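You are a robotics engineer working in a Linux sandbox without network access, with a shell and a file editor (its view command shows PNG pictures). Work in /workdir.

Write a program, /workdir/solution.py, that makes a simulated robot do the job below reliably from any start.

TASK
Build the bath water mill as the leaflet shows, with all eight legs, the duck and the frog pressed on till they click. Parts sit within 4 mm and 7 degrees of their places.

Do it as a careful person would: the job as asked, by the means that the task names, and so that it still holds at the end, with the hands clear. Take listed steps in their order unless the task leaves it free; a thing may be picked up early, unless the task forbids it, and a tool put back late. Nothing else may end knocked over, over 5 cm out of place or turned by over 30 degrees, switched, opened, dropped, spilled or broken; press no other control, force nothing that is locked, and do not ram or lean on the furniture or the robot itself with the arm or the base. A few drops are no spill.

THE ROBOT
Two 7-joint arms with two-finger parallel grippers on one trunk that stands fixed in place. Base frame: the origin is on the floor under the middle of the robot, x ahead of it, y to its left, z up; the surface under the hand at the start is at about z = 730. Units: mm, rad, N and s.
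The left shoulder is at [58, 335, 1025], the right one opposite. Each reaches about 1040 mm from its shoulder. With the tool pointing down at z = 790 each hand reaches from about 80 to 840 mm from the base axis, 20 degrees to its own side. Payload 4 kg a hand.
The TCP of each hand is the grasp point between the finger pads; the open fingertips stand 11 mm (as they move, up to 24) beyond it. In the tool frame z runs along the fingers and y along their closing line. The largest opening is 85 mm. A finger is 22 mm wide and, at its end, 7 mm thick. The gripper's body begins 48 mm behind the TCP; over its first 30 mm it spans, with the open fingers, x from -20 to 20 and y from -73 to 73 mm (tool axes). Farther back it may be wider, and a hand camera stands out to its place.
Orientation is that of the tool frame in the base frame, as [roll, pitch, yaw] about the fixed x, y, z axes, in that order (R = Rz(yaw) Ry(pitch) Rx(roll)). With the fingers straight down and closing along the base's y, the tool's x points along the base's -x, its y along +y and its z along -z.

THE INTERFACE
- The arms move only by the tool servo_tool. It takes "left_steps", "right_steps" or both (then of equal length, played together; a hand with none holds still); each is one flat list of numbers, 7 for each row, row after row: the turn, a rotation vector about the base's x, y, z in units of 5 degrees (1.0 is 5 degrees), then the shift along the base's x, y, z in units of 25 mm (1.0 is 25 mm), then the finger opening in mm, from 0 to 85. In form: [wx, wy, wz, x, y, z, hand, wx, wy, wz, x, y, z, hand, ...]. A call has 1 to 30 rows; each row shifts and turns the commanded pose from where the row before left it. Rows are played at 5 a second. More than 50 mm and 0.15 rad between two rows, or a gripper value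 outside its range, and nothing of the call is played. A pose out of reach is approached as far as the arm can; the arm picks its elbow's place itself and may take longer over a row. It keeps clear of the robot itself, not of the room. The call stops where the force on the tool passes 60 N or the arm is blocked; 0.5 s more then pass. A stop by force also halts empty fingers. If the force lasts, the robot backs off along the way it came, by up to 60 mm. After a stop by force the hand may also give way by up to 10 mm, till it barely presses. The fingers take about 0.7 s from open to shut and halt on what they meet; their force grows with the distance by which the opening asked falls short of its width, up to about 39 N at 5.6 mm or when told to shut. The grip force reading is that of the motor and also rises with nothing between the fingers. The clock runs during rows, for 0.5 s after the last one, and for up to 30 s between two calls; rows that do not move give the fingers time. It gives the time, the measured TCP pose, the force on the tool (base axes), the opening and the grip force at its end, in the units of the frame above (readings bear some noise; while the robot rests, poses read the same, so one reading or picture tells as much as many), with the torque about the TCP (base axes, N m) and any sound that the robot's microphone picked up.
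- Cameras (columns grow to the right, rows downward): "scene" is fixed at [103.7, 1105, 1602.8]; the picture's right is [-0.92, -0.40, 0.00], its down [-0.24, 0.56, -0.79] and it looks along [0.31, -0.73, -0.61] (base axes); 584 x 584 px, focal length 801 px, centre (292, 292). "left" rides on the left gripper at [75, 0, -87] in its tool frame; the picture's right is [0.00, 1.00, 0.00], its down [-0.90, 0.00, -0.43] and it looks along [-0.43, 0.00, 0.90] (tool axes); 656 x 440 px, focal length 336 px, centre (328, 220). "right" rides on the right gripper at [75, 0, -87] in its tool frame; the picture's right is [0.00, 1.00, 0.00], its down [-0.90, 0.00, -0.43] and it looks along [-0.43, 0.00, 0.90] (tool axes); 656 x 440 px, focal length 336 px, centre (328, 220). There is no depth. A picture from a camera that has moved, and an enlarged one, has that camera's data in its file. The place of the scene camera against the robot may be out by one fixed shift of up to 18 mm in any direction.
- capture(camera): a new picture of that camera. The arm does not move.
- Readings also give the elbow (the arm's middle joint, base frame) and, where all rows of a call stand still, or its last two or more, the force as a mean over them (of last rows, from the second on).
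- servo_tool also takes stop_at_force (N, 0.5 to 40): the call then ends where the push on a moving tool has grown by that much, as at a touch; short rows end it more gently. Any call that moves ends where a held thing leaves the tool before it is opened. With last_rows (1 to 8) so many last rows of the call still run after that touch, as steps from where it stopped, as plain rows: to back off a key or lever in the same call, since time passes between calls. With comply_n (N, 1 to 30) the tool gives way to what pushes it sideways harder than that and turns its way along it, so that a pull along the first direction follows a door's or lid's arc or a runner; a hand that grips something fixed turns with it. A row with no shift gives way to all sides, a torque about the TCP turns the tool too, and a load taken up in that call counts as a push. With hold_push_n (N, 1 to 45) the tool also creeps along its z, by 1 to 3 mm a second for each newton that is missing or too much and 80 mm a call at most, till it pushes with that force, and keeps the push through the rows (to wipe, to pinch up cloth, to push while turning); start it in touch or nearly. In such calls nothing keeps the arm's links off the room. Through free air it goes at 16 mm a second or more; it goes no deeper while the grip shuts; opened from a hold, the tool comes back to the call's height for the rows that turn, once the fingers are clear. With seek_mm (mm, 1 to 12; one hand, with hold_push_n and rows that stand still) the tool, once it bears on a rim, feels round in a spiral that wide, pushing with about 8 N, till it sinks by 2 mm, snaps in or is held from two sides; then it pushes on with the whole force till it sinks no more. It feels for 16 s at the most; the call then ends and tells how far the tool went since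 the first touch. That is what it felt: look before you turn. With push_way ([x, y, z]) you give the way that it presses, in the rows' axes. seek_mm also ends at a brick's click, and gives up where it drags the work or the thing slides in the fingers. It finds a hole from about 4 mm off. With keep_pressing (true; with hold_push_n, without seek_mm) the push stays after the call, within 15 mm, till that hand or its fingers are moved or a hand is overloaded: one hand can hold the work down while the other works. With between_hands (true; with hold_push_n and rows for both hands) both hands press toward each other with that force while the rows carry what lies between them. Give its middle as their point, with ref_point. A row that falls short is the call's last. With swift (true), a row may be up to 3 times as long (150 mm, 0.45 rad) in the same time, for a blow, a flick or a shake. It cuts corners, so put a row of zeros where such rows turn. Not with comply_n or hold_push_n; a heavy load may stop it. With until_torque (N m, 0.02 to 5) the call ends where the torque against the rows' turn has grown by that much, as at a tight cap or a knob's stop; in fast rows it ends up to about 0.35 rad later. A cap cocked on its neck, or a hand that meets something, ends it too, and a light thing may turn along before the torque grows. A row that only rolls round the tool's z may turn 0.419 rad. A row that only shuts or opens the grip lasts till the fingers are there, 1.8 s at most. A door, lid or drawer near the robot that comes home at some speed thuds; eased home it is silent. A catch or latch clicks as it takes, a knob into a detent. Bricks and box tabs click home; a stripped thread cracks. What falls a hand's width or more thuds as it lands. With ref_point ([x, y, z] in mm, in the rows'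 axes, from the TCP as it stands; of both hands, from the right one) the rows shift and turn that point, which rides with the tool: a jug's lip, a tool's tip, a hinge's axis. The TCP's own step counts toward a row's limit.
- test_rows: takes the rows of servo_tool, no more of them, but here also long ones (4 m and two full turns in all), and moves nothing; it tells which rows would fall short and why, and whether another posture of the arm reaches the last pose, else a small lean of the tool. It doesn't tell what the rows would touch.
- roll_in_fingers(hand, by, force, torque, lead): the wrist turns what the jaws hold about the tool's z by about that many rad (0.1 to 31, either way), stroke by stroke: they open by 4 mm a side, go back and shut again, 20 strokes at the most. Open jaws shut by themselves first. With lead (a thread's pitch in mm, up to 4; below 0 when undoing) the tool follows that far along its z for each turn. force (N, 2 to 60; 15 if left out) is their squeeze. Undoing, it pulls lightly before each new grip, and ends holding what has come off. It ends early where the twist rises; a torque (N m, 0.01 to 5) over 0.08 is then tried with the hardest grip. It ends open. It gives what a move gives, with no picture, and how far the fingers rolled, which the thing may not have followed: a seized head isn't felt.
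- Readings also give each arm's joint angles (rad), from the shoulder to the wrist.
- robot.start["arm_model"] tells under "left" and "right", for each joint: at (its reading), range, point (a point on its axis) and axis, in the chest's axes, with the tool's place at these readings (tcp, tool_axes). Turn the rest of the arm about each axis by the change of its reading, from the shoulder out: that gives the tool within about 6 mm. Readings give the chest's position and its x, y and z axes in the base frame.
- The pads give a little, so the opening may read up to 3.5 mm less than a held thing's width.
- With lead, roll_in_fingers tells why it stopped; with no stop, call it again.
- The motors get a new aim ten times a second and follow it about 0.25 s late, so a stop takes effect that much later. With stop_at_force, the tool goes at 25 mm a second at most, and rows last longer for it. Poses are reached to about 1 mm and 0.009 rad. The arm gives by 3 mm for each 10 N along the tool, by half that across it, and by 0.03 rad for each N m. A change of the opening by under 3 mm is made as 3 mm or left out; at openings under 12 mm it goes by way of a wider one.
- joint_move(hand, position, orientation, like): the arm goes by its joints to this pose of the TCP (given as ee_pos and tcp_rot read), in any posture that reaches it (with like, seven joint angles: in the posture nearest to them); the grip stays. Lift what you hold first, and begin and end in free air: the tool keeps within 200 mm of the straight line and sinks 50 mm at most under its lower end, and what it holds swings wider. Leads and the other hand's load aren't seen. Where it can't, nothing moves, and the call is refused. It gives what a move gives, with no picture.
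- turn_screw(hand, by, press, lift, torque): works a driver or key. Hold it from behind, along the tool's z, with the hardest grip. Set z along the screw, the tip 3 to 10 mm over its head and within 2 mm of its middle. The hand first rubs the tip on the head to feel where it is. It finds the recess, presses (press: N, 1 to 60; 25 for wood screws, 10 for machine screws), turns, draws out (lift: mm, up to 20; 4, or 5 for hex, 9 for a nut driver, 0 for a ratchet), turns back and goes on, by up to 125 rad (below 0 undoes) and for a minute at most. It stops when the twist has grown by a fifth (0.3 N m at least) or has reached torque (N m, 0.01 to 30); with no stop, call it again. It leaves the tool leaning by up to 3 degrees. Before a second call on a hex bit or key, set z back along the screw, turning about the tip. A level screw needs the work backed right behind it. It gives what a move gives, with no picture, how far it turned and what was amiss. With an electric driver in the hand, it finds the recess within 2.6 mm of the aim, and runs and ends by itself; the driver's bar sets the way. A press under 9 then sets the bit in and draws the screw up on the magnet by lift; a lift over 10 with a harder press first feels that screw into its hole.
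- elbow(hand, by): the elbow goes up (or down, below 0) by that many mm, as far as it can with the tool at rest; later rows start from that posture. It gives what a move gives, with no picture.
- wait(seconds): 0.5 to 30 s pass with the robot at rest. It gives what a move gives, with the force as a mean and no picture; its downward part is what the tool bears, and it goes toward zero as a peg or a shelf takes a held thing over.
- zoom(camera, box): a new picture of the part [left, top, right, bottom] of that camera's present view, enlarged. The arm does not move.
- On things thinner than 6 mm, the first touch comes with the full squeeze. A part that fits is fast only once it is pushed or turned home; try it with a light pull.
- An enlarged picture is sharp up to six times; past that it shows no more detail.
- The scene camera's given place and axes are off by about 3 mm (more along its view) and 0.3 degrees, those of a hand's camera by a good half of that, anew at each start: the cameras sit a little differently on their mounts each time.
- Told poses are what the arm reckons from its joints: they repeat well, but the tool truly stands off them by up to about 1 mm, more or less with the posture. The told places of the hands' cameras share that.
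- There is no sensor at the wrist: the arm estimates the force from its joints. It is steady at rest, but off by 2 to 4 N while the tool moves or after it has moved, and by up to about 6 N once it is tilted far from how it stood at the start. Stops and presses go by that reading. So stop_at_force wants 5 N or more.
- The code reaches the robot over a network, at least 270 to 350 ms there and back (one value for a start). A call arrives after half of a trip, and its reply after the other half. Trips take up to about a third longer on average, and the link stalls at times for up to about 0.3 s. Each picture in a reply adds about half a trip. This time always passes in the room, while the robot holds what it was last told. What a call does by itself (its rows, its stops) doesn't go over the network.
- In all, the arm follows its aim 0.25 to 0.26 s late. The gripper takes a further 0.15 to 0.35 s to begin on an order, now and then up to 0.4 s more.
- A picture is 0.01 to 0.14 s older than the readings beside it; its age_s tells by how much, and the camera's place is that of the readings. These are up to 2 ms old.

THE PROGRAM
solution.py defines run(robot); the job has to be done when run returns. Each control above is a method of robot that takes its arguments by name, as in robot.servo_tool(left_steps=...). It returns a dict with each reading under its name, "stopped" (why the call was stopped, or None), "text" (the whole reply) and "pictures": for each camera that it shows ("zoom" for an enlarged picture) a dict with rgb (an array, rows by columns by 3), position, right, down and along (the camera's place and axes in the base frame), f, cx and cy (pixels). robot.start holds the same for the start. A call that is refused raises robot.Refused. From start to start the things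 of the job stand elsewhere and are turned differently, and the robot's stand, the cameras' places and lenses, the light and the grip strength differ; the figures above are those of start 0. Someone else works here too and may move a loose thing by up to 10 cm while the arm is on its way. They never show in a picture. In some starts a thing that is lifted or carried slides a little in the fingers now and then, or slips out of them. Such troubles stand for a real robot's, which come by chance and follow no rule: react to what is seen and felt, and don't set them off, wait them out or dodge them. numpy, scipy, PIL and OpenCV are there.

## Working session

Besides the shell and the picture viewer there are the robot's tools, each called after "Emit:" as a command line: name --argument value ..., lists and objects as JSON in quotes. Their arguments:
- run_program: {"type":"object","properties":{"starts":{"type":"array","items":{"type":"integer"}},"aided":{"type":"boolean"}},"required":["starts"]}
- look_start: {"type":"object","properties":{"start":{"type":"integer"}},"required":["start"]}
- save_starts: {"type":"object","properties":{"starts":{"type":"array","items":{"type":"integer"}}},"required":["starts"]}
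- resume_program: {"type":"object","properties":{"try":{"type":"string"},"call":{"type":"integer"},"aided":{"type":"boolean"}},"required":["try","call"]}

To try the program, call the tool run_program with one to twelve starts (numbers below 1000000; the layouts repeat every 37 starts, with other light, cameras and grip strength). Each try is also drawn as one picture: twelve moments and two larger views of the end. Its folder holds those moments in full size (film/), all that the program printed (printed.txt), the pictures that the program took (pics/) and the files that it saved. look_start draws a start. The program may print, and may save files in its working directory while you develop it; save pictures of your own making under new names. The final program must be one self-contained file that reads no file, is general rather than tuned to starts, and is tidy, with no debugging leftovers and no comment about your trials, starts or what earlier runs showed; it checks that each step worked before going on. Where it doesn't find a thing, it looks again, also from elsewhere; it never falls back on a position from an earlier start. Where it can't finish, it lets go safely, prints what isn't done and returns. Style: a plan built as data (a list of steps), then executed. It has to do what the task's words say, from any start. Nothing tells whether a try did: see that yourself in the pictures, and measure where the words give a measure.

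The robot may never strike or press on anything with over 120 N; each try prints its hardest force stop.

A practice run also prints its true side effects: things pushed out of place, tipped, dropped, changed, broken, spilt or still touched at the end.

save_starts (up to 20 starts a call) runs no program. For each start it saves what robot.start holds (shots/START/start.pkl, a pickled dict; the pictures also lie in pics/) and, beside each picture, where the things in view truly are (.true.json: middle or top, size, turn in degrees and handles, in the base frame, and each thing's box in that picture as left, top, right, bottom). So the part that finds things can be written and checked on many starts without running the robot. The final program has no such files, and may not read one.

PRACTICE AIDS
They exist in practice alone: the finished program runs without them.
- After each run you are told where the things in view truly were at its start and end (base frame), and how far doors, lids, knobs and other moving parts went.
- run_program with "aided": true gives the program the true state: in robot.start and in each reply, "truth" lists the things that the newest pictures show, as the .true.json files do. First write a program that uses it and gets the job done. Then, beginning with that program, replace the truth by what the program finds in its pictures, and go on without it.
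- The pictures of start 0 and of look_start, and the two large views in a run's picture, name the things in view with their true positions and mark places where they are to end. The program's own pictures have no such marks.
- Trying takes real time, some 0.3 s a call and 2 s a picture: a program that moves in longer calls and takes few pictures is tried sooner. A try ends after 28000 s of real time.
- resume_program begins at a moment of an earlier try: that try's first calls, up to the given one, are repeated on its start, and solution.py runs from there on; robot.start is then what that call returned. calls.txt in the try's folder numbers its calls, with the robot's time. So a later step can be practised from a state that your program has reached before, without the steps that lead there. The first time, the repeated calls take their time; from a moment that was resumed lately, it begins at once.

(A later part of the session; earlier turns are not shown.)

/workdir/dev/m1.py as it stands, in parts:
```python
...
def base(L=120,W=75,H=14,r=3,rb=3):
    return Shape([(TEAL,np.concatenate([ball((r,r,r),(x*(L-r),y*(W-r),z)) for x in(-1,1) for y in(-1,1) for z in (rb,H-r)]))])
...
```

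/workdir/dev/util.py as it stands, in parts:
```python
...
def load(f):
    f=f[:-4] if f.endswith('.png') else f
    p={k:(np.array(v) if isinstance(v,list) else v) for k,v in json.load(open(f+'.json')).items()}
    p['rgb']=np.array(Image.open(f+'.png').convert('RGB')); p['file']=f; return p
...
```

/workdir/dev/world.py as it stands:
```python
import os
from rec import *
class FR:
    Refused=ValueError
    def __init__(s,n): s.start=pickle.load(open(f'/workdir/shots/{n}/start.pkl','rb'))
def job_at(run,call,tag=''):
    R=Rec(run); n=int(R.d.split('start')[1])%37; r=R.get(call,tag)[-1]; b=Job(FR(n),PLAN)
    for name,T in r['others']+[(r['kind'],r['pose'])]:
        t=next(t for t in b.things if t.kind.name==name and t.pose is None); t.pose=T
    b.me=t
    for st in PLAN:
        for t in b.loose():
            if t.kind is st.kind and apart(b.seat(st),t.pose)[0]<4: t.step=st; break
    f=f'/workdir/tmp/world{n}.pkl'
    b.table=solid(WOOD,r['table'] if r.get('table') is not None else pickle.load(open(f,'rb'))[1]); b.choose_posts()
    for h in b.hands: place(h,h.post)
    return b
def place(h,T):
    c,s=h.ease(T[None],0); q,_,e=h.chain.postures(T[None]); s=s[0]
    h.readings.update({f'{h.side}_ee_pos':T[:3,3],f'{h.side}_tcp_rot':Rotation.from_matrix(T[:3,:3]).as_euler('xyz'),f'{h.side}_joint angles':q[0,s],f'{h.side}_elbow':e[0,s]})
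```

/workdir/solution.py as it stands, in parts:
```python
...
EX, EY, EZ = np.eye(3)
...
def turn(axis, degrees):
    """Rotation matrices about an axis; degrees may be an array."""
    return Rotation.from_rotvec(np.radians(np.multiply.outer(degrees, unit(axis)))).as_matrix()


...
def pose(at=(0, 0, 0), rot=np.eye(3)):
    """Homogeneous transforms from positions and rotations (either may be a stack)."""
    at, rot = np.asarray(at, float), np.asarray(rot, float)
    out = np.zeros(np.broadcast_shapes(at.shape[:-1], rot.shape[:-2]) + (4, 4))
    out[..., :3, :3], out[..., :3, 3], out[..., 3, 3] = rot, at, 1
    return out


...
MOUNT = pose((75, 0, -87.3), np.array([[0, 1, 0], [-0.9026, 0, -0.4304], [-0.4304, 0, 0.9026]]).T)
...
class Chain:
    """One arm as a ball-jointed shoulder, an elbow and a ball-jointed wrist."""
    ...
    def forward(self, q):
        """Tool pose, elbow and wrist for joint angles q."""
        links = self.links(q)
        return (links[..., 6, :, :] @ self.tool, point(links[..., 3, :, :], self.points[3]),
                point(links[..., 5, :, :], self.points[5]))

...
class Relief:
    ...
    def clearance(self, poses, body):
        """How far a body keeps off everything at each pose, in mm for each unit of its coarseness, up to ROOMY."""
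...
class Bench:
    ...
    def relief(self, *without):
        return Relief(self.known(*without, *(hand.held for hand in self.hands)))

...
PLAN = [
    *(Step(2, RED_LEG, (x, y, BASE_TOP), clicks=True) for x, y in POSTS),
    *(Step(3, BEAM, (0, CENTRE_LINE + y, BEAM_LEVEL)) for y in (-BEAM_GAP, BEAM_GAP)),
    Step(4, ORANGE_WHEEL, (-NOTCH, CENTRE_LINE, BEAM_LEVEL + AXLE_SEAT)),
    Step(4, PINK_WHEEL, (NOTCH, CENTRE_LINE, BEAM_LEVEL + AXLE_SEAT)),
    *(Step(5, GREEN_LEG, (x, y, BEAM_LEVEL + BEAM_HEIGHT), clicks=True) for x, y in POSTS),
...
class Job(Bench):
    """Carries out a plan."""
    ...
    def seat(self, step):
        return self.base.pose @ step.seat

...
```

View /workdir/tmp/a.png

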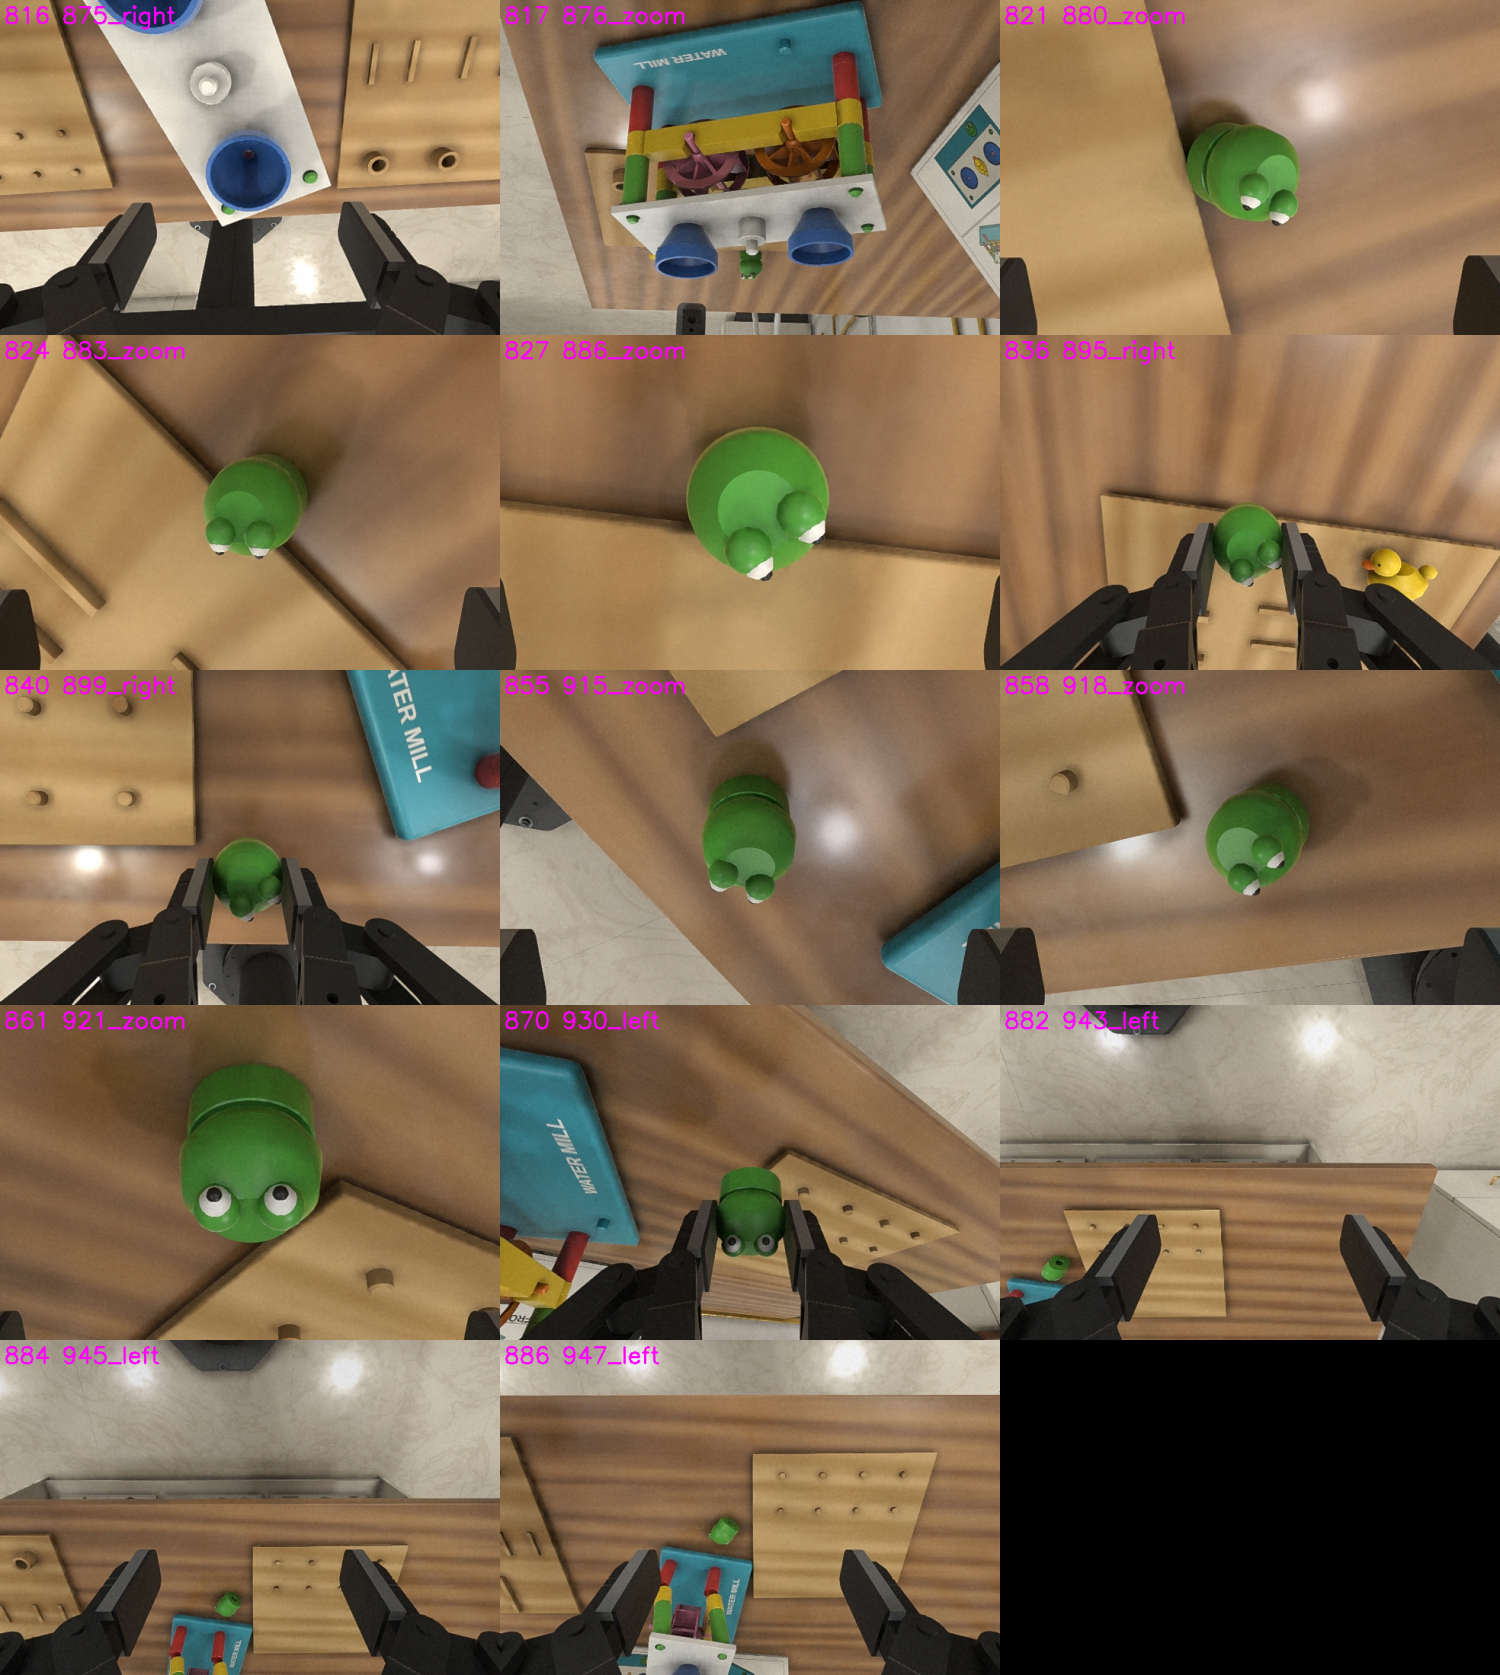

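```bash
cd /workdir && cp solution.py old/solution_045.py && cp -r src old/src_045 && cat > dev/probe.py <<'E'
import pickle
def run(robot):
    s={k:v for k,v in robot.start.items() if k!='pictures'}
    pickle.dump(s,open('start.pkl','wb'))
    print(s['text'][:900])
    robot.capture(camera='scene')
E
cp dev/probe.py solution.py; cat dev/resume.py
```

```text
# resume.py RUN CALL [extra code] -> tmp/r.py
from world import *
import base64
run,call=sys.argv[1],int(sys.argv[2]); R=Rec(run)
if os.path.exists(R.d+'/states.pkl'):
    S=pickle.load(open(R.d+'/states.pkl','rb')); print(list(S)) if call not in S else 0; st=S[call]
else:
    r=[r for r in R.r if r['call']>=call and r['kind']][0]; b=job_at(run,r['call'],r['tag'])
    for h in b.hands: h.gain=wood_gain([load(f) for f in sorted(glob.glob(R.d+f'/pics/0[0-9][0-9]_{h.side}.png'))[1:10]])
    st=dict(things=[(t.pose,t.step and PLAN.index(t.step),bool(t.step and t.step.clicks)) for t in b.things],table=b.table.corners,
      hands=[dict(mount=h.mount,gain=h.gain,post=h.post,post_bones=h.post_bones,bias=None,lens=dict(f=h.lens['f'],cx=h.lens['cx'],cy=h.lens['cy'],rgb=np.zeros((440,656,0)))) for h in b.hands],
      start={k:v for k,v in b.hands[0].readings.items() if k in('arm_model','chest position','chest axes')})
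st['call']=call
open('/workdir/tmp/r.py','w').write(f"RESUME={base64.b64encode(pickle.dumps(st))!r}\n"+'\n'.join(sys.argv[3:])+'\n')
print(sum(k is not None for _,k,_ in st['things']),'built')
```

Emit:
resume_program --try "045_start433" --call 872

```text
start 433: the program ran to its end; ended at 1623 s after 1 calls; force stops 0; side effects: none; picture: runs/046_start433/film.png
truly, at the start (base frame, mm): water mill base middle [649.0, -66.0, 744.0], turned -160.0 degrees; yellow notched beam middle [629.0, 297.0, 755.0], turned 90.0 degrees; yellow notched beam middle [725.0, 220.0, 755.0], turned -90.0 degrees; orange paddle wheel middle [650.0, -277.0, 774.0], turned -90.0 degrees; pink paddle wheel middle [650.0, -384.0, 774.0], turned -90.0 degrees; white mill deck middle [816.0, -415.0, 760.0], turned -86.0 degrees; blue mill hopper middle [496.0, -289.0, 764.0], turned 33.0 degrees; blue mill hopper middle [555.0, -379.0, 764.0], turned -84.0 degrees; red mill leg middle [481.0, 265.0, 742.0], turned -63.0 degrees; green mill leg middle [535.0, 192.0, 768.0], turned 101.0 degrees; red mill leg middle [535.0, 366.0, 740.0], turned -25.0 degrees; green mill leg middle [579.0, 169.0, 748.0], turned -44.0 degrees; red mill leg middle [534.0, 326.0, 749.0], turned 70.0 degrees; green mill leg middle [616.0, 151.0, 748.0], turned -88.0 degrees; red mill leg middle [471.0, 77.0, 740.0], turned 77.0 degrees; green mill leg middle [619.0, 104.0, 748.0], turned 34.0 degrees
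truly, at the end (base frame, mm): water mill base middle [790.0, 1.0, 744.0], turned 170.0 degrees; yellow notched beam middle [782.0, -46.0, 819.0], turned 167.0 degrees; yellow notched beam middle [795.0, 25.0, 820.0], turned -13.0 degrees; orange paddle wheel middle [831.0, -21.0, 819.0], turned 169.0 degrees; pink paddle wheel middle [747.0, -2.0, 822.0], turned 169.0 degrees; white mill deck middle [795.0, 5.0, 895.0], turned -13.0 degrees; blue mill hopper middle [851.0, -8.0, 892.0], turned -107.0 degrees; blue mill hopper middle [739.0, 18.0, 897.0], turned -179.0 degrees; red mill leg middle [874.0, -71.0, 777.0], turned -34.0 degrees; green mill leg middle [878.0, -58.0, 852.0], turned -4.0 degrees; red mill leg middle [699.0, 33.0, 777.0], turned 53.0 degrees; green mill leg middle [706.0, 55.0, 860.0], turned 53.0 degrees; red mill leg middle [686.0, -38.0, 777.0], turned 144.0 degrees; green mill leg middle [693.0, -16.0, 858.0], turned -121.0 degrees; red mill leg middle [886.0, 0.0, 777.0], turned 146.0 degrees; green mill leg middle [892.0, 13.0, 851.0], turned 82.0 degrees
time: 1621.8
left_ee_pos: [634.0, 42.4, 871.9]
left_tcp_rot: [-3.128, 0.48, 1.538]
left_ft_force: [-2.2, 1.6, 1.9]
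left_wrist_torque: [0.12, -0.22, 0.03]
left_grip_width: 0.0
left_grasp_force: 10.4
left_joint angles: [-0.148, 1.072, -0.942, 1.161, 0.396, 1.016, -2.087]
left_elbow: [422.0, 392.0, 1230.0]
right_ee_pos: [553.8, -428.2, 1065.0]
right_tcp_rot: [-3.142, 0.604, -1.838]
right_ft_force: [3.1, 1.6, -0.5]
right_wrist_torque: [-0.12, 0.38, 0.35]
right_grip_width: 85.2
right_grasp_force: 0.0
right_joint angles: [-0.929, 0.642, -0.742, 1.232, -0.188, 1.424, -1.517]
right_elbow: [203.1, -533.0, 1364.0]
chest position: [-0.2, 0.1, 1024.9]
chest axes: [[1.0, 0.0, 0.0001], [0.0, 1.0, 0.0], [-0.0001, 0.0, 1.0]]
stopped (left hand): the held thing left the tool; the commanded pose is now the measured one
```

Emit:
resume_program --try "045_start433" --call 871

```text
start 433: the program ran to its end; ended at 1614 s after 1 calls; force stops 0; side effects: wm frog is still touched; picture: runs/047_start433/film.png
truly, at the start (base frame, mm): water mill base middle [649.0, -66.0, 744.0], turned -160.0 degrees; yellow notched beam middle [629.0, 297.0, 755.0], turned 90.0 degrees; yellow notched beam middle [725.0, 220.0, 755.0], turned -90.0 degrees; orange paddle wheel middle [650.0, -277.0, 774.0], turned -90.0 degrees; pink paddle wheel middle [650.0, -384.0, 774.0], turned -90.0 degrees; white mill deck middle [816.0, -415.0, 760.0], turned -86.0 degrees; blue mill hopper middle [496.0, -289.0, 764.0], turned 33.0 degrees; blue mill hopper middle [555.0, -379.0, 764.0], turned -84.0 degrees; red mill leg middle [481.0, 265.0, 742.0], turned -63.0 degrees; green mill leg middle [535.0, 192.0, 768.0], turned 101.0 degrees; red mill leg middle [535.0, 366.0, 740.0], turned -25.0 degrees; green mill leg middle [579.0, 169.0, 748.0], turned -44.0 degrees; red mill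 leg middle [534.0, 326.0, 749.0], turned 70.0 degrees; green mill leg middle [616.0, 151.0, 748.0], turned -88.0 degrees; red mill leg middle [471.0, 77.0, 740.0], turned 77.0 degrees; green mill leg middle [619.0, 104.0, 748.0], turned 34.0 degrees
truly, at the end (base frame, mm): water mill base middle [650.0, -67.0, 744.0], turned -159.0 degrees; yellow notched beam middle [670.0, -120.0, 813.0], turned -159.0 degrees; yellow notched beam middle [645.0, -53.0, 813.0], turned 21.0 degrees; orange paddle wheel middle [697.0, -70.0, 812.0], turned -160.0 degrees; pink paddle wheel middle [616.0, -101.0, 812.0], turned -159.0 degrees; white mill deck middle [657.0, -86.0, 888.0], turned 20.0 degrees; blue mill hopper middle [711.0, -65.0, 887.0], turned -74.0 degrees; blue mill hopper middle [603.0, -105.0, 887.0], turned -146.0 degrees; red mill leg middle [759.0, -86.0, 777.0], turned -3.0 degrees; green mill leg middle [759.0, -86.0, 851.0], turned 30.0 degrees; red mill leg middle [555.0, -86.0, 777.0], turned 83.0 degrees; green mill leg middle [556.0, -86.0, 851.0], turned 86.0 degrees; red mill leg middle [581.0, -153.0, 777.0], turned 175.0 degrees; green mill leg middle [581.0, -153.0, 851.0], turned -87.0 degrees; red mill leg middle [733.0, -19.0, 777.0], turned 176.0 degrees; green mill leg middle [734.0, -19.0, 851.0], turned 115.0 degrees
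time: 1612.9
left_ee_pos: [493.0, 54.1, 843.6]
left_tcp_rot: [-3.129, 0.489, -2.567]
left_ft_force: [-0.4, 0.3, 1.8]
left_wrist_torque: [-0.03, -0.13, -0.31]
left_grip_width: 34.8
left_grasp_force: 34.7
left_joint angles: [0.41, 0.805, -0.709, 1.735, 1.171, 1.117, 0.866]
left_elbow: [338.0, 217.0, 1319.0]
right_ee_pos: [553.9, -428.2, 1064.9]
right_tcp_rot: [-3.142, 0.604, -1.838]
right_ft_force: [1.5, 2.1, -1.0]
right_wrist_torque: [-0.09, -0.03, 0.25]
right_grip_width: 85.2
right_grasp_force: 0.0
right_joint angles: [-0.929, 0.642, -0.742, 1.232, -0.188, 1.424, -1.517]
right_elbow: [203.1, -533.0, 1364.0]
left joints allow a turn about the tool's z of: [2.269, -5.76]
chest position: [-0.1, 0.1, 1024.9]
chest axes: [[1.0, 0.0, 0.0], [0.0, 1.0, 0.0], [0.0, 0.0, 1.0]]
```

```bash
cd /workdir && cat src/42_relief.py && sed -n 1,70p src/44_grasps.py && cat dev/world.py
```

```text
# ---------------------------------------------------------------- keeping clear

ROOMY = 4.5
Skin = namedtuple('Skin', 'points coarseness')


@functools.lru_cache(None)
def hand_skin(width, gap=0):
    pieces = [(skin(part, 4 * k), k) for part, k in gripper(width, gap)]
    return Skin(np.concatenate([p for p, _ in pieces]), np.concatenate([np.full(len(p), k) for p, k in pieces]))


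@functools.lru_cache(None)
def jaws_skin(width, gap):
    """The room that the pads sweep as they shut."""
    points = skin(solid(DARK, pad_corners((-width / 2 - gap, width / 2 + gap), tip(width))), 4)
    return Skin(points, np.ones(len(points)))


class Relief:
    """The height of all that stands on the table, a cell to the mm, grown sideways by each of some margins."""
    MARGINS = np.array([0, 1, 2, 3, 4, 6, 9, 13, 19, 27], 'f4')
    BOUNDS, HEIGHT_STEP = np.array([[0, -850], [1300, 850]]), np.float32(1 / 32)

    def __init__(self, things):
        patches = [patch for thing in things for patch in self.patches(thing.shape, thing.pose.tobytes())]
        corners = np.array([(low, low + heights.shape) for low, heights in patches] or [np.zeros((2, 2), int)])
        self.low = corners.min((0, 1)) - 30
        self.size = corners.max((0, 1)) + 30 - self.low
        top = np.full(self.size, TABLE / self.HEIGHT_STEP, 'u2')
        for (_, heights), cells in zip(patches, corners - self.low):
            box = tuple(map(slice, *cells))
            np.maximum(top[box], heights, out=top[box])
        self.layers = np.empty((len(self.MARGINS), top.size), 'u2')
        for margin in range(int(self.MARGINS[-1]) + 1):
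            self.layers[self.MARGINS == margin] = top.ravel()
            top = cv2.dilate(top, cv2.getStructuringElement((cv2.MORPH_RECT, cv2.MORPH_CROSS)[margin % 2], (3, 3)))

    @classmethod
    @functools.lru_cache(60)
    def patches(cls, shape, where):
        """For each of a shape's solids, the corner of the cells under it and the height of its top over them."""
        found = []
        for part in shape.solids:
            part = moved(part, np.frombuffer(where).reshape(4, 4))
            cells = part.corners[:, :2]
            low, high = np.clip(np.floor([cells.min(0), cells.max(0) + 2]), *cls.BOUNDS).astype(int)
            x, y = np.ogrid[low[0]:high[0], low[1]:high[1]]
            footprint, heights = np.zeros(high - low, 'u1'), np.full(high - low, part.corners[:, 2].max(), 'f4')
            if footprint.size:
                cv2.fillConvexPoly(footprint, cv2.convexHull((16 * (cells - low)[:, ::-1]).astype('i4')), 1, shift=4)
                for a, b, c, d in part.planes[part.planes[:, 2] > 0.15]:
                    np.minimum(heights, -(a * x + b * y + d) / c, out=heights)
                found.append((low, np.clip(heights * footprint / cls.HEIGHT_STEP + 0.5, 0, 65535).astype('u2')))
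        return found

    def cells(self, points):
        x, y = (np.clip(points[..., i] + float(0.5 - self.low[i]), 0, int(self.size[i]) - 1).astype('i4')
                for i in (0, 1))
        return x * int(self.size[1]) + y

    def height(self, points):
        return self.layers[0][self.cells(points)] * self.HEIGHT_STEP

    def clearance(self, poses, body):
        """How far a body keeps off everything at each pose, in mm for each unit of its coarseness, up to ROOMY."""
        out = np.full(len(poses), ROOMY)
        points, wanted = body.points.astype('f4'), (ROOMY * body.coarseness).astype('f4')
        for first in range(0, len(poses), 100):
            at = apply(poses[first:first + 100].astype('f4'), points)
            cells = self.cells(at)
            i, k = np.nonzero(2 * (at[..., 2] - self.layers[-1][cells] * self.HEIGHT_STEP) < wanted)
            above = at[i, k, 2] - self.layers[:, cells[i, k]] * self.HEIGHT_STEP
            room = np.minimum(self.MARGINS[:, None], 2 * above).max(0)
            np.minimum.at(out, first + i, room / body.coarseness[k])
        return out


# ---------------------------------------------------------------- ways to hold the parts

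Grasps = namedtuple('Grasps', 'pose width cost firm')
Handling = namedtuple('Handling', 'grasps axis rests rise flat')


def pinches(width, close, spots, leans, depths, toward=-EZ, turns=ONCE, cost=0.0, firm=True):
    """Tool poses in a part's frame. The fingers point along toward, leant about their closing line, and their tips
    pass a spot by some depth. Later spots cost more. Only a firm grasp serves to fit the part."""
    found = []
    for (k, spot), lean, depth, y, t in itertools.product(enumerate(spots), leans, depths, (close, -close), turns):
        z = turn(close, lean) @ toward
        tool = t @ pose(spot + (depth - tip(width)) * z, np.array([np.cross(y, z), y, z]).T)
        found.append((tool, width, cost + 0.15 * k + 0.15 * (max(depths) - depth), firm))
    return found


def handling(found, axis=None, lying=(), rise=15, flat=True):
    """axis: the grasps go all round it. lying: leans about x at which the part rests, besides upright.
    rise: how far above its seat the part is still free of it. flat: the pads square it up."""
    return Handling(Grasps(*map(np.array, zip(*found))), axis, turn(EX, np.array([0, *lying])), rise, flat)


def on_axis(*heights):
    return np.outer(heights, EZ)


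def duck_pinches(spin):
    """Grasps across the oval body of a duck that has toppled; oblique ones hold badly."""
    close = turn(EZ, spin) @ EX
    width, cost = 2 * round(np.linalg.norm(close * (21.6, 16.2, 0))), 6 * np.sin(np.radians(2 * spin)) ** 4
    return pinches(width, close, on_axis(21), (50, 60, 72, 90, 125), (3.5, 7), cost=cost, firm=False)


BEAM_SPOTS = (0, -18, 18, -66, 66)
LEG_HANDLING = handling(
    pinches(21, EX, on_axis(34, 41), (0, 15, 30), (8,))
    + pinches(21, EX, on_axis(30, 38, 22, 45, 14), (35, 45, 55, 65), (1.5, 4, 7))
    + pinches(21, EX, on_axis(26, 38, 14, 47, 3), (75, 90, 110, 130, 155), (4, 7.5), firm=False)
    + pinches(61, EZ, on_axis(30.5), (0,), (2, 6, 8.5), EY, cost=1, firm=False),
    axis=EZ, lying=[90])
WHEEL_HANDLING = handling(
    pinches(36, EY, on_axis(22), (0,), (2, 7))
    + pinches(72, EX, [16.7 * EY], (-30, -45, -60), (8,), cost=1, firm=False),
    axis=EY, rise=18)
BEAM_HANDLING = handling(
    pinches(18, EY, grid(BEAM_SPOTS, [0], [12]), (-40, -25, -12, 0, 12, 25, 40), (1, 4, 8))
    + pinches(23, EZ, grid(BEAM_SPOTS, [0], [11.5]), (-25, 0, 25), (1, 6), EY, firm=False)
    + pinches(10, EX, grid((-SPAN, SPAN), [0], [37.6]), (83,), (4.5, 7.5), firm=False)
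    + pinches(10, EX, grid((-SPAN, SPAN), [0], [38.8]), (83,), (6,), cost=2, firm=False),
    lying=[90, 22])  # a toppled beam is taken by a stud, and left leaning so little that it rights itself
DECK_HANDLING = handling(
    pinches(24, EX, on_axis(17), (0, 12, 24, 36, 48), (0, 2.5, 5, 7), turns=spins(EZ, 30)[:6]),
    axis=EZ)
HOPPER_HANDLING = handling(
    pinches(54, EX, on_axis(45), (0, 15, 30, 45), (8, 12))
    + pinches(54, EX, on_axis(45), (60, 75, 95, 115, 135), (2, 6, 10), firm=False)
    + pinches(15, EX, on_axis(2, -1), (70, 90, 110, 125), (2, 5), cost=2, firm=False),
    axis=EZ, lying=[67], rise=19)
FROG_HANDLING = handling(
    pinches(34, EX, on_axis(21), (0, 18, 23, 30), (7,), turns=spins(EZ, 10))
    + pinches(34, EX, on_axis(21), (42, 58, 90, 125), (8,), turns=spins(EZ, 30), firm=False),
    axis=EZ, lying=[90, -90], flat=False)
DUCK_HANDLING = handling(
    pinches(32, EY, on_axis(22), (-45, -30, -15, 0, 15, 30, 45), (3, 5, 9))
    + [grasp for spin in range(0, 360, 15) for grasp in duck_pinches(spin)],
    lying=[90, -90], flat=False)
STUD_GRASPS = handling(pinches(10, EX, on_axis(3), (0,), (0,))).grasps
HANDLING = {RED_LEG: LEG_HANDLING, GREEN_LEG: LEG_HANDLING, ORANGE_WHEEL: WHEEL_HANDLING, PINK_WHEEL: WHEEL_HANDLING,
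            BEAM: BEAM_HANDLING, DECK: DECK_HANDLING, HOPPER: HOPPER_HANDLING, FROG: FROG_HANDLING, DUCK: DUCK_HANDLING}
import os
from rec import *
class FR:
    Refused=ValueError
    def __init__(s,n): s.start=pickle.load(open(f'/workdir/shots/{n}/start.pkl','rb'))
def job_at(run,call,tag=''):
    R=Rec(run); n=int(R.d.split('start')[1])%37; r=R.get(call,tag)[-1]; b=Job(FR(n),PLAN)
    for name,T in r['others']+[(r['kind'],r['pose'])]:
        t=next(t for t in b.things if t.kind.name==name and t.pose is None); t.pose=T
    b.me=t
    for st in PLAN:
        for t in b.loose():
            if t.kind is st.kind and apart(b.seat(st),t.pose)[0]<4: t.step=st; break
    f=f'/workdir/tmp/world{n}.pkl'
    b.table=solid(WOOD,r['table'] if r.get('table') is not None else pickle.load(open(f,'rb'))[1]); b.choose_posts()
    for h in b.hands: place(h,h.post)
    return b
def place(h,T):
    c,s=h.ease(T[None],0); q,_,e=h.chain.postures(T[None]); s=s[0]
    h.readings.update({f'{h.side}_ee_pos':T[:3,3],f'{h.side}_tcp_rot':Rotation.from_matrix(T[:3,:3]).as_euler('xyz'),f'{h.side}_joint angles':q[0,s],f'{h.side}_elbow':e[0,s]})
```

```bash
cd /workdir/dev && cp ../old/solution_045.py ../solution.py && ls ../shots | tr '\n' ' ' && cat > ../tmp/c433.py <<'E'
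import sys; sys.path.insert(0,'/workdir/dev')
from world import *
np.set_printoptions(suppress=True,precision=2,linewidth=200)
S=[pickle.load(open(f'/workdir/runs/04{k}_start433/start.pkl','rb')) for k in (7,6)]
print(S[0].keys())
class R:
    Refused=ValueError
    start=dict(FR(26).start); start.update(S[0])
b=Job(R,PLAN); h=b.hands[0]
b.base.pose=pose((650,-67,730),turn(EZ,-159.3))
for st in PLAN[:-2]:
    t=next(t for t in b.things if t.kind is st.kind and t.pose is None); t.pose=b.seat(st); t.step=st
q0,q1=[np.array(s['left_joint angles']) for s in S]
print(h.chain.limits.T)
rel=b.relief()
if __name__=='__main__':
  for q in np.linspace(q0,q1,15):
    T,e,w=h.chain.forward(q); print(q,T[:3,3].round(),rpy(T),'wrist',w.round(),'cam',(T@MOUNT)[:3,3].round(),rel.clearance(T[None],h.body))
  print(b.seat(PLAN[-2])[:3,3])
E
python ../tmp/c433.py; grep -n "def gripper" -A22 ../src/20_shapes.py
```

```text
0 1 10 11 12 13 14 15 16 17 18 19 2 20 21 22 23 24 25 26 27 28 29 3 30 31 32 33 34 35 36 4 5 6 7 8 9 dict_keys(['stopped', 'text', 'time', 'left_ee_pos', 'left_tcp_rot', 'left_ft_force', 'left_wrist_torque', 'left_grip_width', 'left_grasp_force', 'left_joint angles', 'left_elbow', 'right_ee_pos', 'right_tcp_rot', 'right_ft_force', 'right_wrist_torque', 'right_grip_width', 'right_grasp_force', 'right_joint angles', 'right_elbow', "left joints allow a turn about the tool's z of", 'chest position', 'chest axes', 'arm_model'])
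[[-3.05 -2.2  -3.05  0.03 -3.05 -2.04 -3.05]
 [ 3.05  2.2   3.05  2.53  3.05  2.04  3.05]]
[ 0.41  0.81 -0.71  1.74  1.17  1.12  0.87] [493.  54. 844.] [-179.3   28.  -147.2] wrist [ 369.  -22. 1117.] cam [402.  -4. 886.] [4.5]
[ 0.37  0.82 -0.73  1.69  1.12  1.11  0.66] [495.  55. 838.] [-173.1   23.5 -129. ] wrist [ 390.  -18. 1119.] cam [422. -19. 887.] [4.5]
[ 0.33  0.84 -0.74  1.65  1.06  1.1   0.44] [499.  54. 832.] [-169.3   18.  -111.8] wrist [ 411.  -12. 1122.] cam [447. -30. 891.] [4.5]
[ 0.29  0.86 -0.76  1.61  1.    1.1   0.23] [503.  53. 828.] [-167.8   12.2  -95.4] wrist [ 432.   -4. 1124.] cam [476. -36. 896.] [4.5]
[ 0.25  0.88 -0.78  1.57  0.95  1.09  0.02] [508.  51. 825.] [-168.4    6.7  -79.2] wrist [ 453.    5. 1126.] cam [506. -35. 901.] [4.5]
[ 0.21  0.9  -0.79  1.53  0.89  1.08 -0.19] [513.  49. 823.] [-170.6    2.2  -62.9] wrist [ 474.   16. 1129.] cam [536. -27. 907.] [4.5]
[ 0.17  0.92 -0.81  1.49  0.84  1.07 -0.4 ] [521.  46. 823.] [-174.2   -0.8  -46.3] wrist [ 495.   28. 1131.] cam [565. -13. 911.] [4.5]
[ 0.13  0.94 -0.83  1.45  0.78  1.07 -0.61] [529.  43. 824.] [-178.5   -2.   -29.6] wrist [ 516.   42. 1133.] cam [591.   6. 914.] [4.5]
[ 0.09  0.96 -0.84  1.41  0.73  1.06 -0.82] [539.  40. 826.] [177.1  -1.3 -12.8] wrist [ 536.   57. 1135.] cam [611.  29. 915.] [4.5]
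[ 0.05  0.98 -0.86  1.37  0.67  1.05 -1.03] [551.  38. 830.] [173.3   1.4   3.8] wrist [ 556.   75. 1138.] cam [627.  53. 915.] [4.5]
[ 0.01  1.   -0.88  1.33  0.62  1.04 -1.24] [564.  36. 836.] [170.7   5.6  20.2] wrist [ 575.   94. 1140.] cam [637.  78. 914.] [4.5]
[-0.03  1.01 -0.89  1.28  0.56  1.04 -1.45] [579.  36. 843.] [169.8  11.   36.5] wrist [ 594.  114. 1142.] cam [643. 101. 913.] [4.5]
[-0.07  1.03 -0.91  1.24  0.51  1.03 -1.67] [596.  36. 851.] [171.   16.9  52.9] wrist [ 611.  136. 1143.] cam [644. 122. 912.] [4.5]
[-0.11  1.05 -0.93  1.2   0.45  1.02 -1.88] [614.  39. 861.] [174.6  22.6  69.9] wrist [ 628.  160. 1145.] cam [642. 138. 912.] [4.5]
[-0.15  1.07 -0.94  1.16  0.4   1.02 -2.09] [634.  43. 872.] [-179.2   27.4   88.1] wrist [ 643.  185. 1146.] cam [639. 150. 915.] [4.5]
[678.39  -0.68 746.5 ]
166:def gripper(width, gap=0):
167-    """The hand in the tool frame as (solid, coarseness), with each finger gap mm off a thing of that width."""
168-    y, z = width / 2 + gap, tip(width)
169-    link = [(y + 4, z - 37.5), (y + 31, z - 39), (y + 31, z - 50), (68, -72), (68, -88), (10, -88), (10, -60)]
170-    finger = [(pad_corners((y, y + 7), z), 1), (grid((-7.5, 7.5), (y + 7, y + 13.5), (z - 39, z - 6.5)), 1),
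171-              (np.array([(x, b, c) for x in (-19.5, 19.5) for b, c in link]), 2)]
172-    body = [(np.r_[grid((-20, 20), (-20, 20), [-48]), grid((-20, 20), (-42, 42), [-75])], 2),
173-            (lathe([(22, -78), (37.5, -90), (42, -140)], sides=12), 3), (grid((-54, -30), (-16, 16), (-127, -83)), 3),
174-            (np.r_[grid((69, 93), (-13, 13), (-111, -85)), grid((45, 80), (-13, 13), [-135])], 3),
175-            (grid((30, 80), (-45, 45), (-165, -135)), 4), (lathe([(48, -135), (55, -250), (68, -340)], sides=12), 6)]
176-    fingers = [(corners * (1, side, 1), k) for corners, k in finger for side in (-1, 1)]
177-    return [(solid(DARK, corners), k) for corners, k in fingers + body]
178-
179-
```

```bash
cd /workdir && cat > dev/probe2.py <<'E'

def run(robot):
    import pickle
    np.set_printoptions(suppress=True,precision=2,linewidth=200)
    ch=Chain(robot.start['arm_model']['left'],pose(robot.start['chest position'],np.array(robot.start['chest axes']).T))
    q0=np.array(robot.start['left_joint angles']); q1=np.array([-0.148, 1.072, -0.942, 1.161, 0.396, 1.016, -2.087])
    for t in TS:
        q=q0+(q1-q0)*t; T=ch.forward(q)[0]
        r=robot.joint_move(hand='left',position=T[:3,3].tolist(),like=q.tolist(),orientation=Rotation.from_matrix(T[:3,:3]).as_euler('xyz').tolist())
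        print(round(t,2),r['time'],r['stopped'],np.array(r['left_joint angles'])-q,r['left_ee_pos'],r['left_ft_force'],[l for l in r['text'].split('\n') if not l.startswith(('left_','right_','chest','time'))])
        robot.capture(camera='scene')
E
(cat old/solution_045.py dev/probe2.py; echo "TS=[1.09]") > solution.py
```

```text
(no output)
```

Emit:
resume_program --try "045_start433" --call 871

```text
start 433: the program ran to its end; ended at 1624 s after 2 calls; force stops 0; side effects: wm frog is still touched; picture: runs/048_start433/film.png
truly, at the start (base frame, mm): water mill base middle [649.0, -66.0, 744.0], turned -160.0 degrees; yellow notched beam middle [629.0, 297.0, 755.0], turned 90.0 degrees; yellow notched beam middle [725.0, 220.0, 755.0], turned -90.0 degrees; orange paddle wheel middle [650.0, -277.0, 774.0], turned -90.0 degrees; pink paddle wheel middle [650.0, -384.0, 774.0], turned -90.0 degrees; white mill deck middle [816.0, -415.0, 760.0], turned -86.0 degrees; blue mill hopper middle [496.0, -289.0, 764.0], turned 33.0 degrees; blue mill hopper middle [555.0, -379.0, 764.0], turned -84.0 degrees; red mill leg middle [481.0, 265.0, 742.0], turned -63.0 degrees; green mill leg middle [535.0, 192.0, 768.0], turned 101.0 degrees; red mill leg middle [535.0, 366.0, 740.0], turned -25.0 degrees; green mill leg middle [579.0, 169.0, 748.0], turned -44.0 degrees; red mill leg middle [534.0, 326.0, 749.0], turned 70.0 degrees; green mill leg middle [616.0, 151.0, 748.0], turned -88.0 degrees; red mill leg middle [471.0, 77.0, 740.0], turned 77.0 degrees; green mill leg middle [619.0, 104.0, 748.0], turned 34.0 degrees
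truly, at the end (base frame, mm): water mill base middle [650.0, -67.0, 744.0], turned -159.0 degrees; yellow notched beam middle [670.0, -120.0, 813.0], turned -159.0 degrees; yellow notched beam middle [645.0, -52.0, 814.0], turned 21.0 degrees; orange paddle wheel middle [697.0, -70.0, 812.0], turned -159.0 degrees; pink paddle wheel middle [616.0, -101.0, 812.0], turned -159.0 degrees; white mill deck middle [659.0, -87.0, 888.0], turned 21.0 degrees; blue mill hopper middle [713.0, -66.0, 887.0], turned -73.0 degrees; blue mill hopper middle [605.0, -108.0, 887.0], turned -146.0 degrees; red mill leg middle [759.0, -86.0, 777.0], turned -3.0 degrees; green mill leg middle [759.0, -86.0, 851.0], turned 29.0 degrees; red mill leg middle [555.0, -86.0, 777.0], turned 83.0 degrees; green mill leg middle [556.0, -86.0, 851.0], turned 87.0 degrees; red mill leg middle [581.0, -153.0, 777.0], turned 175.0 degrees; green mill leg middle [581.0, -153.0, 851.0], turned -87.0 degrees; red mill leg middle [733.0, -19.0, 777.0], turned 176.0 degrees; green mill leg middle [734.0, -19.0, 851.0], turned 115.0 degrees
1.09 1623.1 None [ 0.02 -0.03  0.08  0.   -0.09 -0.01  0.05] [660.8, 52.3, 887.5] [-0.8, 1.6, 1.6] []
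```

```bash
cd /workdir && (cat old/solution_045.py dev/probe2.py; echo "TS=np.linspace(0,1.09,9)[1:]") > solution.py
```

```text
(no output)
```

Emit:
resume_program --try "045_start433" --call 871

```text
start 433: the program ran to its end; ended at 1635 s after 16 calls; force stops 0; side effects: wm frog is still touched; picture: runs/049_start433/film.png
truly, at the start (base frame, mm): water mill base middle [649.0, -66.0, 744.0], turned -160.0 degrees; yellow notched beam middle [629.0, 297.0, 755.0], turned 90.0 degrees; yellow notched beam middle [725.0, 220.0, 755.0], turned -90.0 degrees; orange paddle wheel middle [650.0, -277.0, 774.0], turned -90.0 degrees; pink paddle wheel middle [650.0, -384.0, 774.0], turned -90.0 degrees; white mill deck middle [816.0, -415.0, 760.0], turned -86.0 degrees; blue mill hopper middle [496.0, -289.0, 764.0], turned 33.0 degrees; blue mill hopper middle [555.0, -379.0, 764.0], turned -84.0 degrees; red mill leg middle [481.0, 265.0, 742.0], turned -63.0 degrees; green mill leg middle [535.0, 192.0, 768.0], turned 101.0 degrees; red mill leg middle [535.0, 366.0, 740.0], turned -25.0 degrees; green mill leg middle [579.0, 169.0, 748.0], turned -44.0 degrees; red mill leg middle [534.0, 326.0, 749.0], turned 70.0 degrees; green mill leg middle [616.0, 151.0, 748.0], turned -88.0 degrees; red mill leg middle [471.0, 77.0, 740.0], turned 77.0 degrees; green mill leg middle [619.0, 104.0, 748.0], turned 34.0 degrees
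truly, at the end (base frame, mm): water mill base middle [650.0, -67.0, 744.0], turned -159.0 degrees; yellow notched beam middle [670.0, -120.0, 813.0], turned -159.0 degrees; yellow notched beam middle [645.0, -53.0, 813.0], turned 21.0 degrees; orange paddle wheel middle [697.0, -70.0, 812.0], turned -160.0 degrees; pink paddle wheel middle [616.0, -101.0, 812.0], turned -159.0 degrees; white mill deck middle [657.0, -86.0, 888.0], turned 20.0 degrees; blue mill hopper middle [711.0, -65.0, 887.0], turned -74.0 degrees; blue mill hopper middle [603.0, -105.0, 887.0], turned -146.0 degrees; red mill leg middle [759.0, -86.0, 777.0], turned -3.0 degrees; green mill leg middle [759.0, -86.0, 851.0], turned 30.0 degrees; red mill leg middle [555.0, -86.0, 777.0], turned 83.0 degrees; green mill leg middle [556.0, -86.0, 851.0], turned 86.0 degrees; red mill leg middle [581.0, -153.0, 777.0], turned 175.0 degrees; green mill leg middle [581.0, -153.0, 851.0], turned -87.0 degrees; red mill leg middle [733.0, -19.0, 777.0], turned 176.0 degrees; green mill leg middle [734.0, -19.0, 851.0], turned 115.0 degrees
0.14 1615.1 None [ 0.02 -0.02  0.04  0.   -0.02 -0.02  0.01] [498.1, 54.8, 832.8] [-1.6, 0.7, 0.8] []
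0.27 1617.8 None [ 0.02 -0.01  0.03  0.   -0.03 -0.02  0.02] [506.1, 51.6, 825.2] [-1.3, 0.6, 3.5] []
0.41 1620.5 None [ 0.02 -0.02  0.04  0.01 -0.04 -0.03  0.02] [518.0, 47.5, 822.9] [1.0, 0.1, 1.2] []
0.55 1623.2 None [ 0.02 -0.02  0.04  0.01 -0.04 -0.03  0.03] [535.2, 41.6, 825.5] [0.2, 1.4, 1.8] []
0.68 1626.0 None [ 0.01 -0.01  0.01  0.   -0.01 -0.01  0.01] [557.8, 36.7, 833.1] [-2.6, 2.0, 2.5] []
0.82 1628.6 None [ 0.02 -0.02  0.06  0.   -0.06 -0.02  0.04] [586.6, 35.8, 846.5] [-1.9, 1.8, 0.7] []
0.95 1631.3 None [ 0.02 -0.02  0.06  0.   -0.07 -0.02  0.04] [620.9, 39.9, 864.7] [-0.8, 1.4, 0.6] []
1.09 1634.1 None [ 0.02 -0.03  0.07  0.01 -0.08 -0.02  0.04] [660.3, 51.5, 888.1] [-2.4, 0.9, 2.1] []
```

View /workdir/runs/048_start433/film.png

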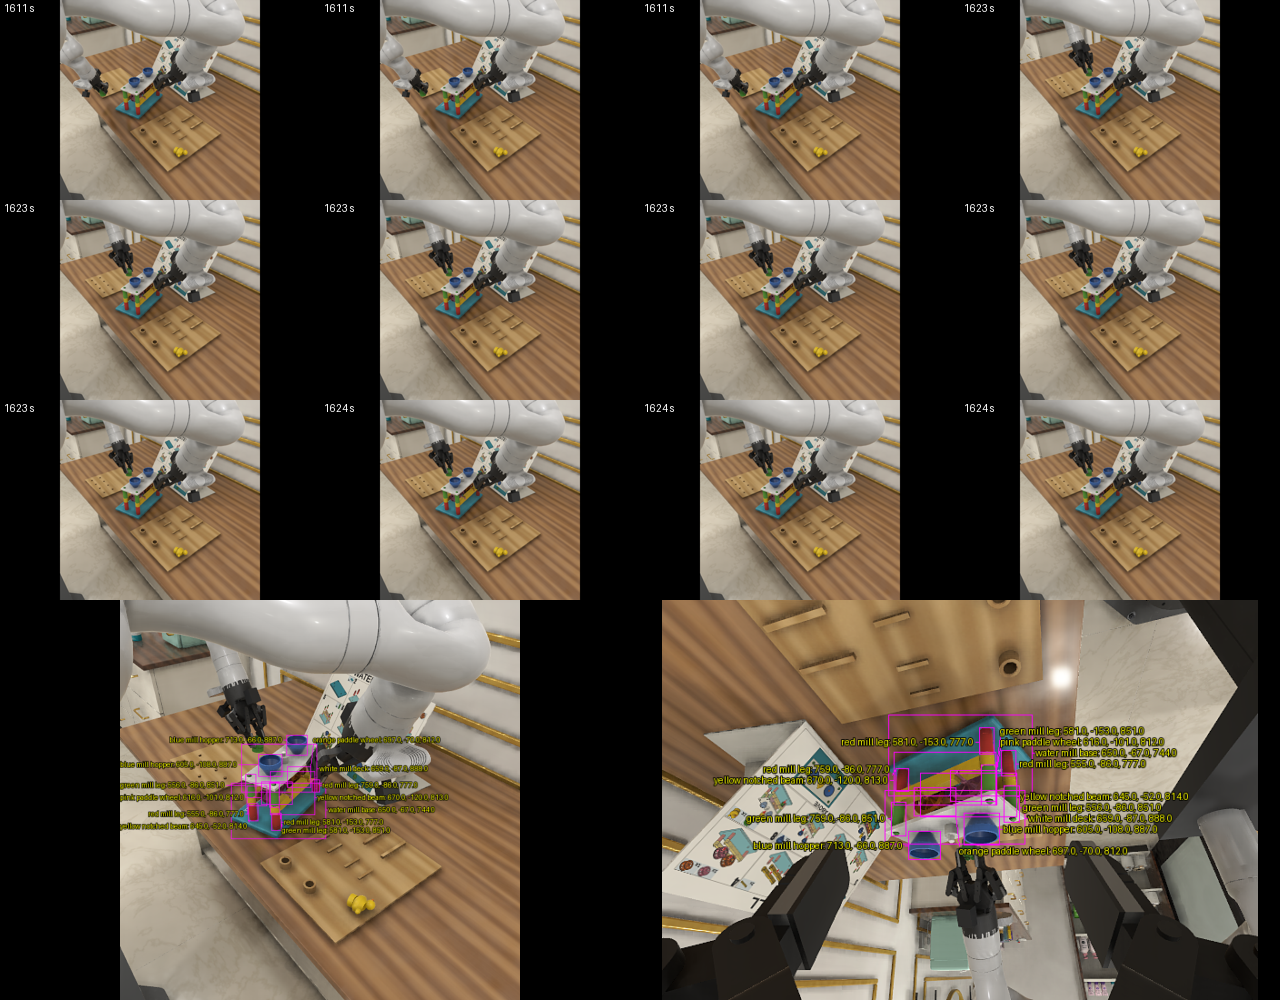

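```bash
cd /workdir; ls runs/048_start433/film runs/048_start433
```

```text
runs/048_start433:
calls.txt
film
film.png
pics
printed.txt
solution.py

runs/048_start433/film:
00_1611s.png
01_1611s.png
02_1611s.png
03_1623s.png
04_1623s.png
05_1623s.png
06_1623s.png
07_1623s.png
08_1623s.png
09_1624s.png
10_1624s.png
11_1624s.png
```

```bash
cd /workdir && cat > dev/probe3.py <<'E'

def run(robot):
    np.set_printoptions(suppress=True,precision=2,linewidth=200)
    ch=Chain(robot.start['arm_model']['left'],pose(robot.start['chest position'],np.array(robot.start['chest axes']).T))
    q0=np.array(robot.start['left_joint angles']); q1=np.array([-0.148, 1.072, -0.942, 1.161, 0.396, 1.016, -2.087]); d=(q1-q0)*1.09
    st=dict(t=robot.wait(seconds=0.5)['time'],q=q0)
    def mv(q,tag):
        T=ch.forward(q)[0]
        try: r=robot.joint_move(hand='left',position=T[:3,3].tolist(),like=q.tolist(),orientation=Rotation.from_matrix(T[:3,:3]).as_euler('xyz').tolist())
        except robot.Refused as e: print(tag,'refused',e); return
        n=np.array(r['left_joint angles']); dq=n-st['q']
        print(tag,'dt',round(r['time']-st['t'],1),r['stopped'],'max',np.abs(dq).max().round(2),'z',r['left_ee_pos'][2]); st.update(t=r['time'],q=n)
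    up=np.array([0,-0.45,0,0,0,0,0])
    mv(q0+up,'up')
    mv(q0+up+d,'whole'); mv(q0+up,'back')
    for t in(.5,1): mv(q0+up+d*t,'half')
    for t in(.75,.5,.25,0): mv(q0+up+d*t,'quarter')
    for a in(-3.2,0,-1.6,0,-0.8,0): mv(q0+up+np.eye(7)[6]*a,'roll')
    mv(q0,'down')
    for t in(.5,1): mv(q0+d*t,'half low')
    for t in(.667,.333,0): mv(q0+d*t,'third low')
E
(cat old/solution_045.py dev/probe3.py) > solution.py
```

```text
(no output)
```

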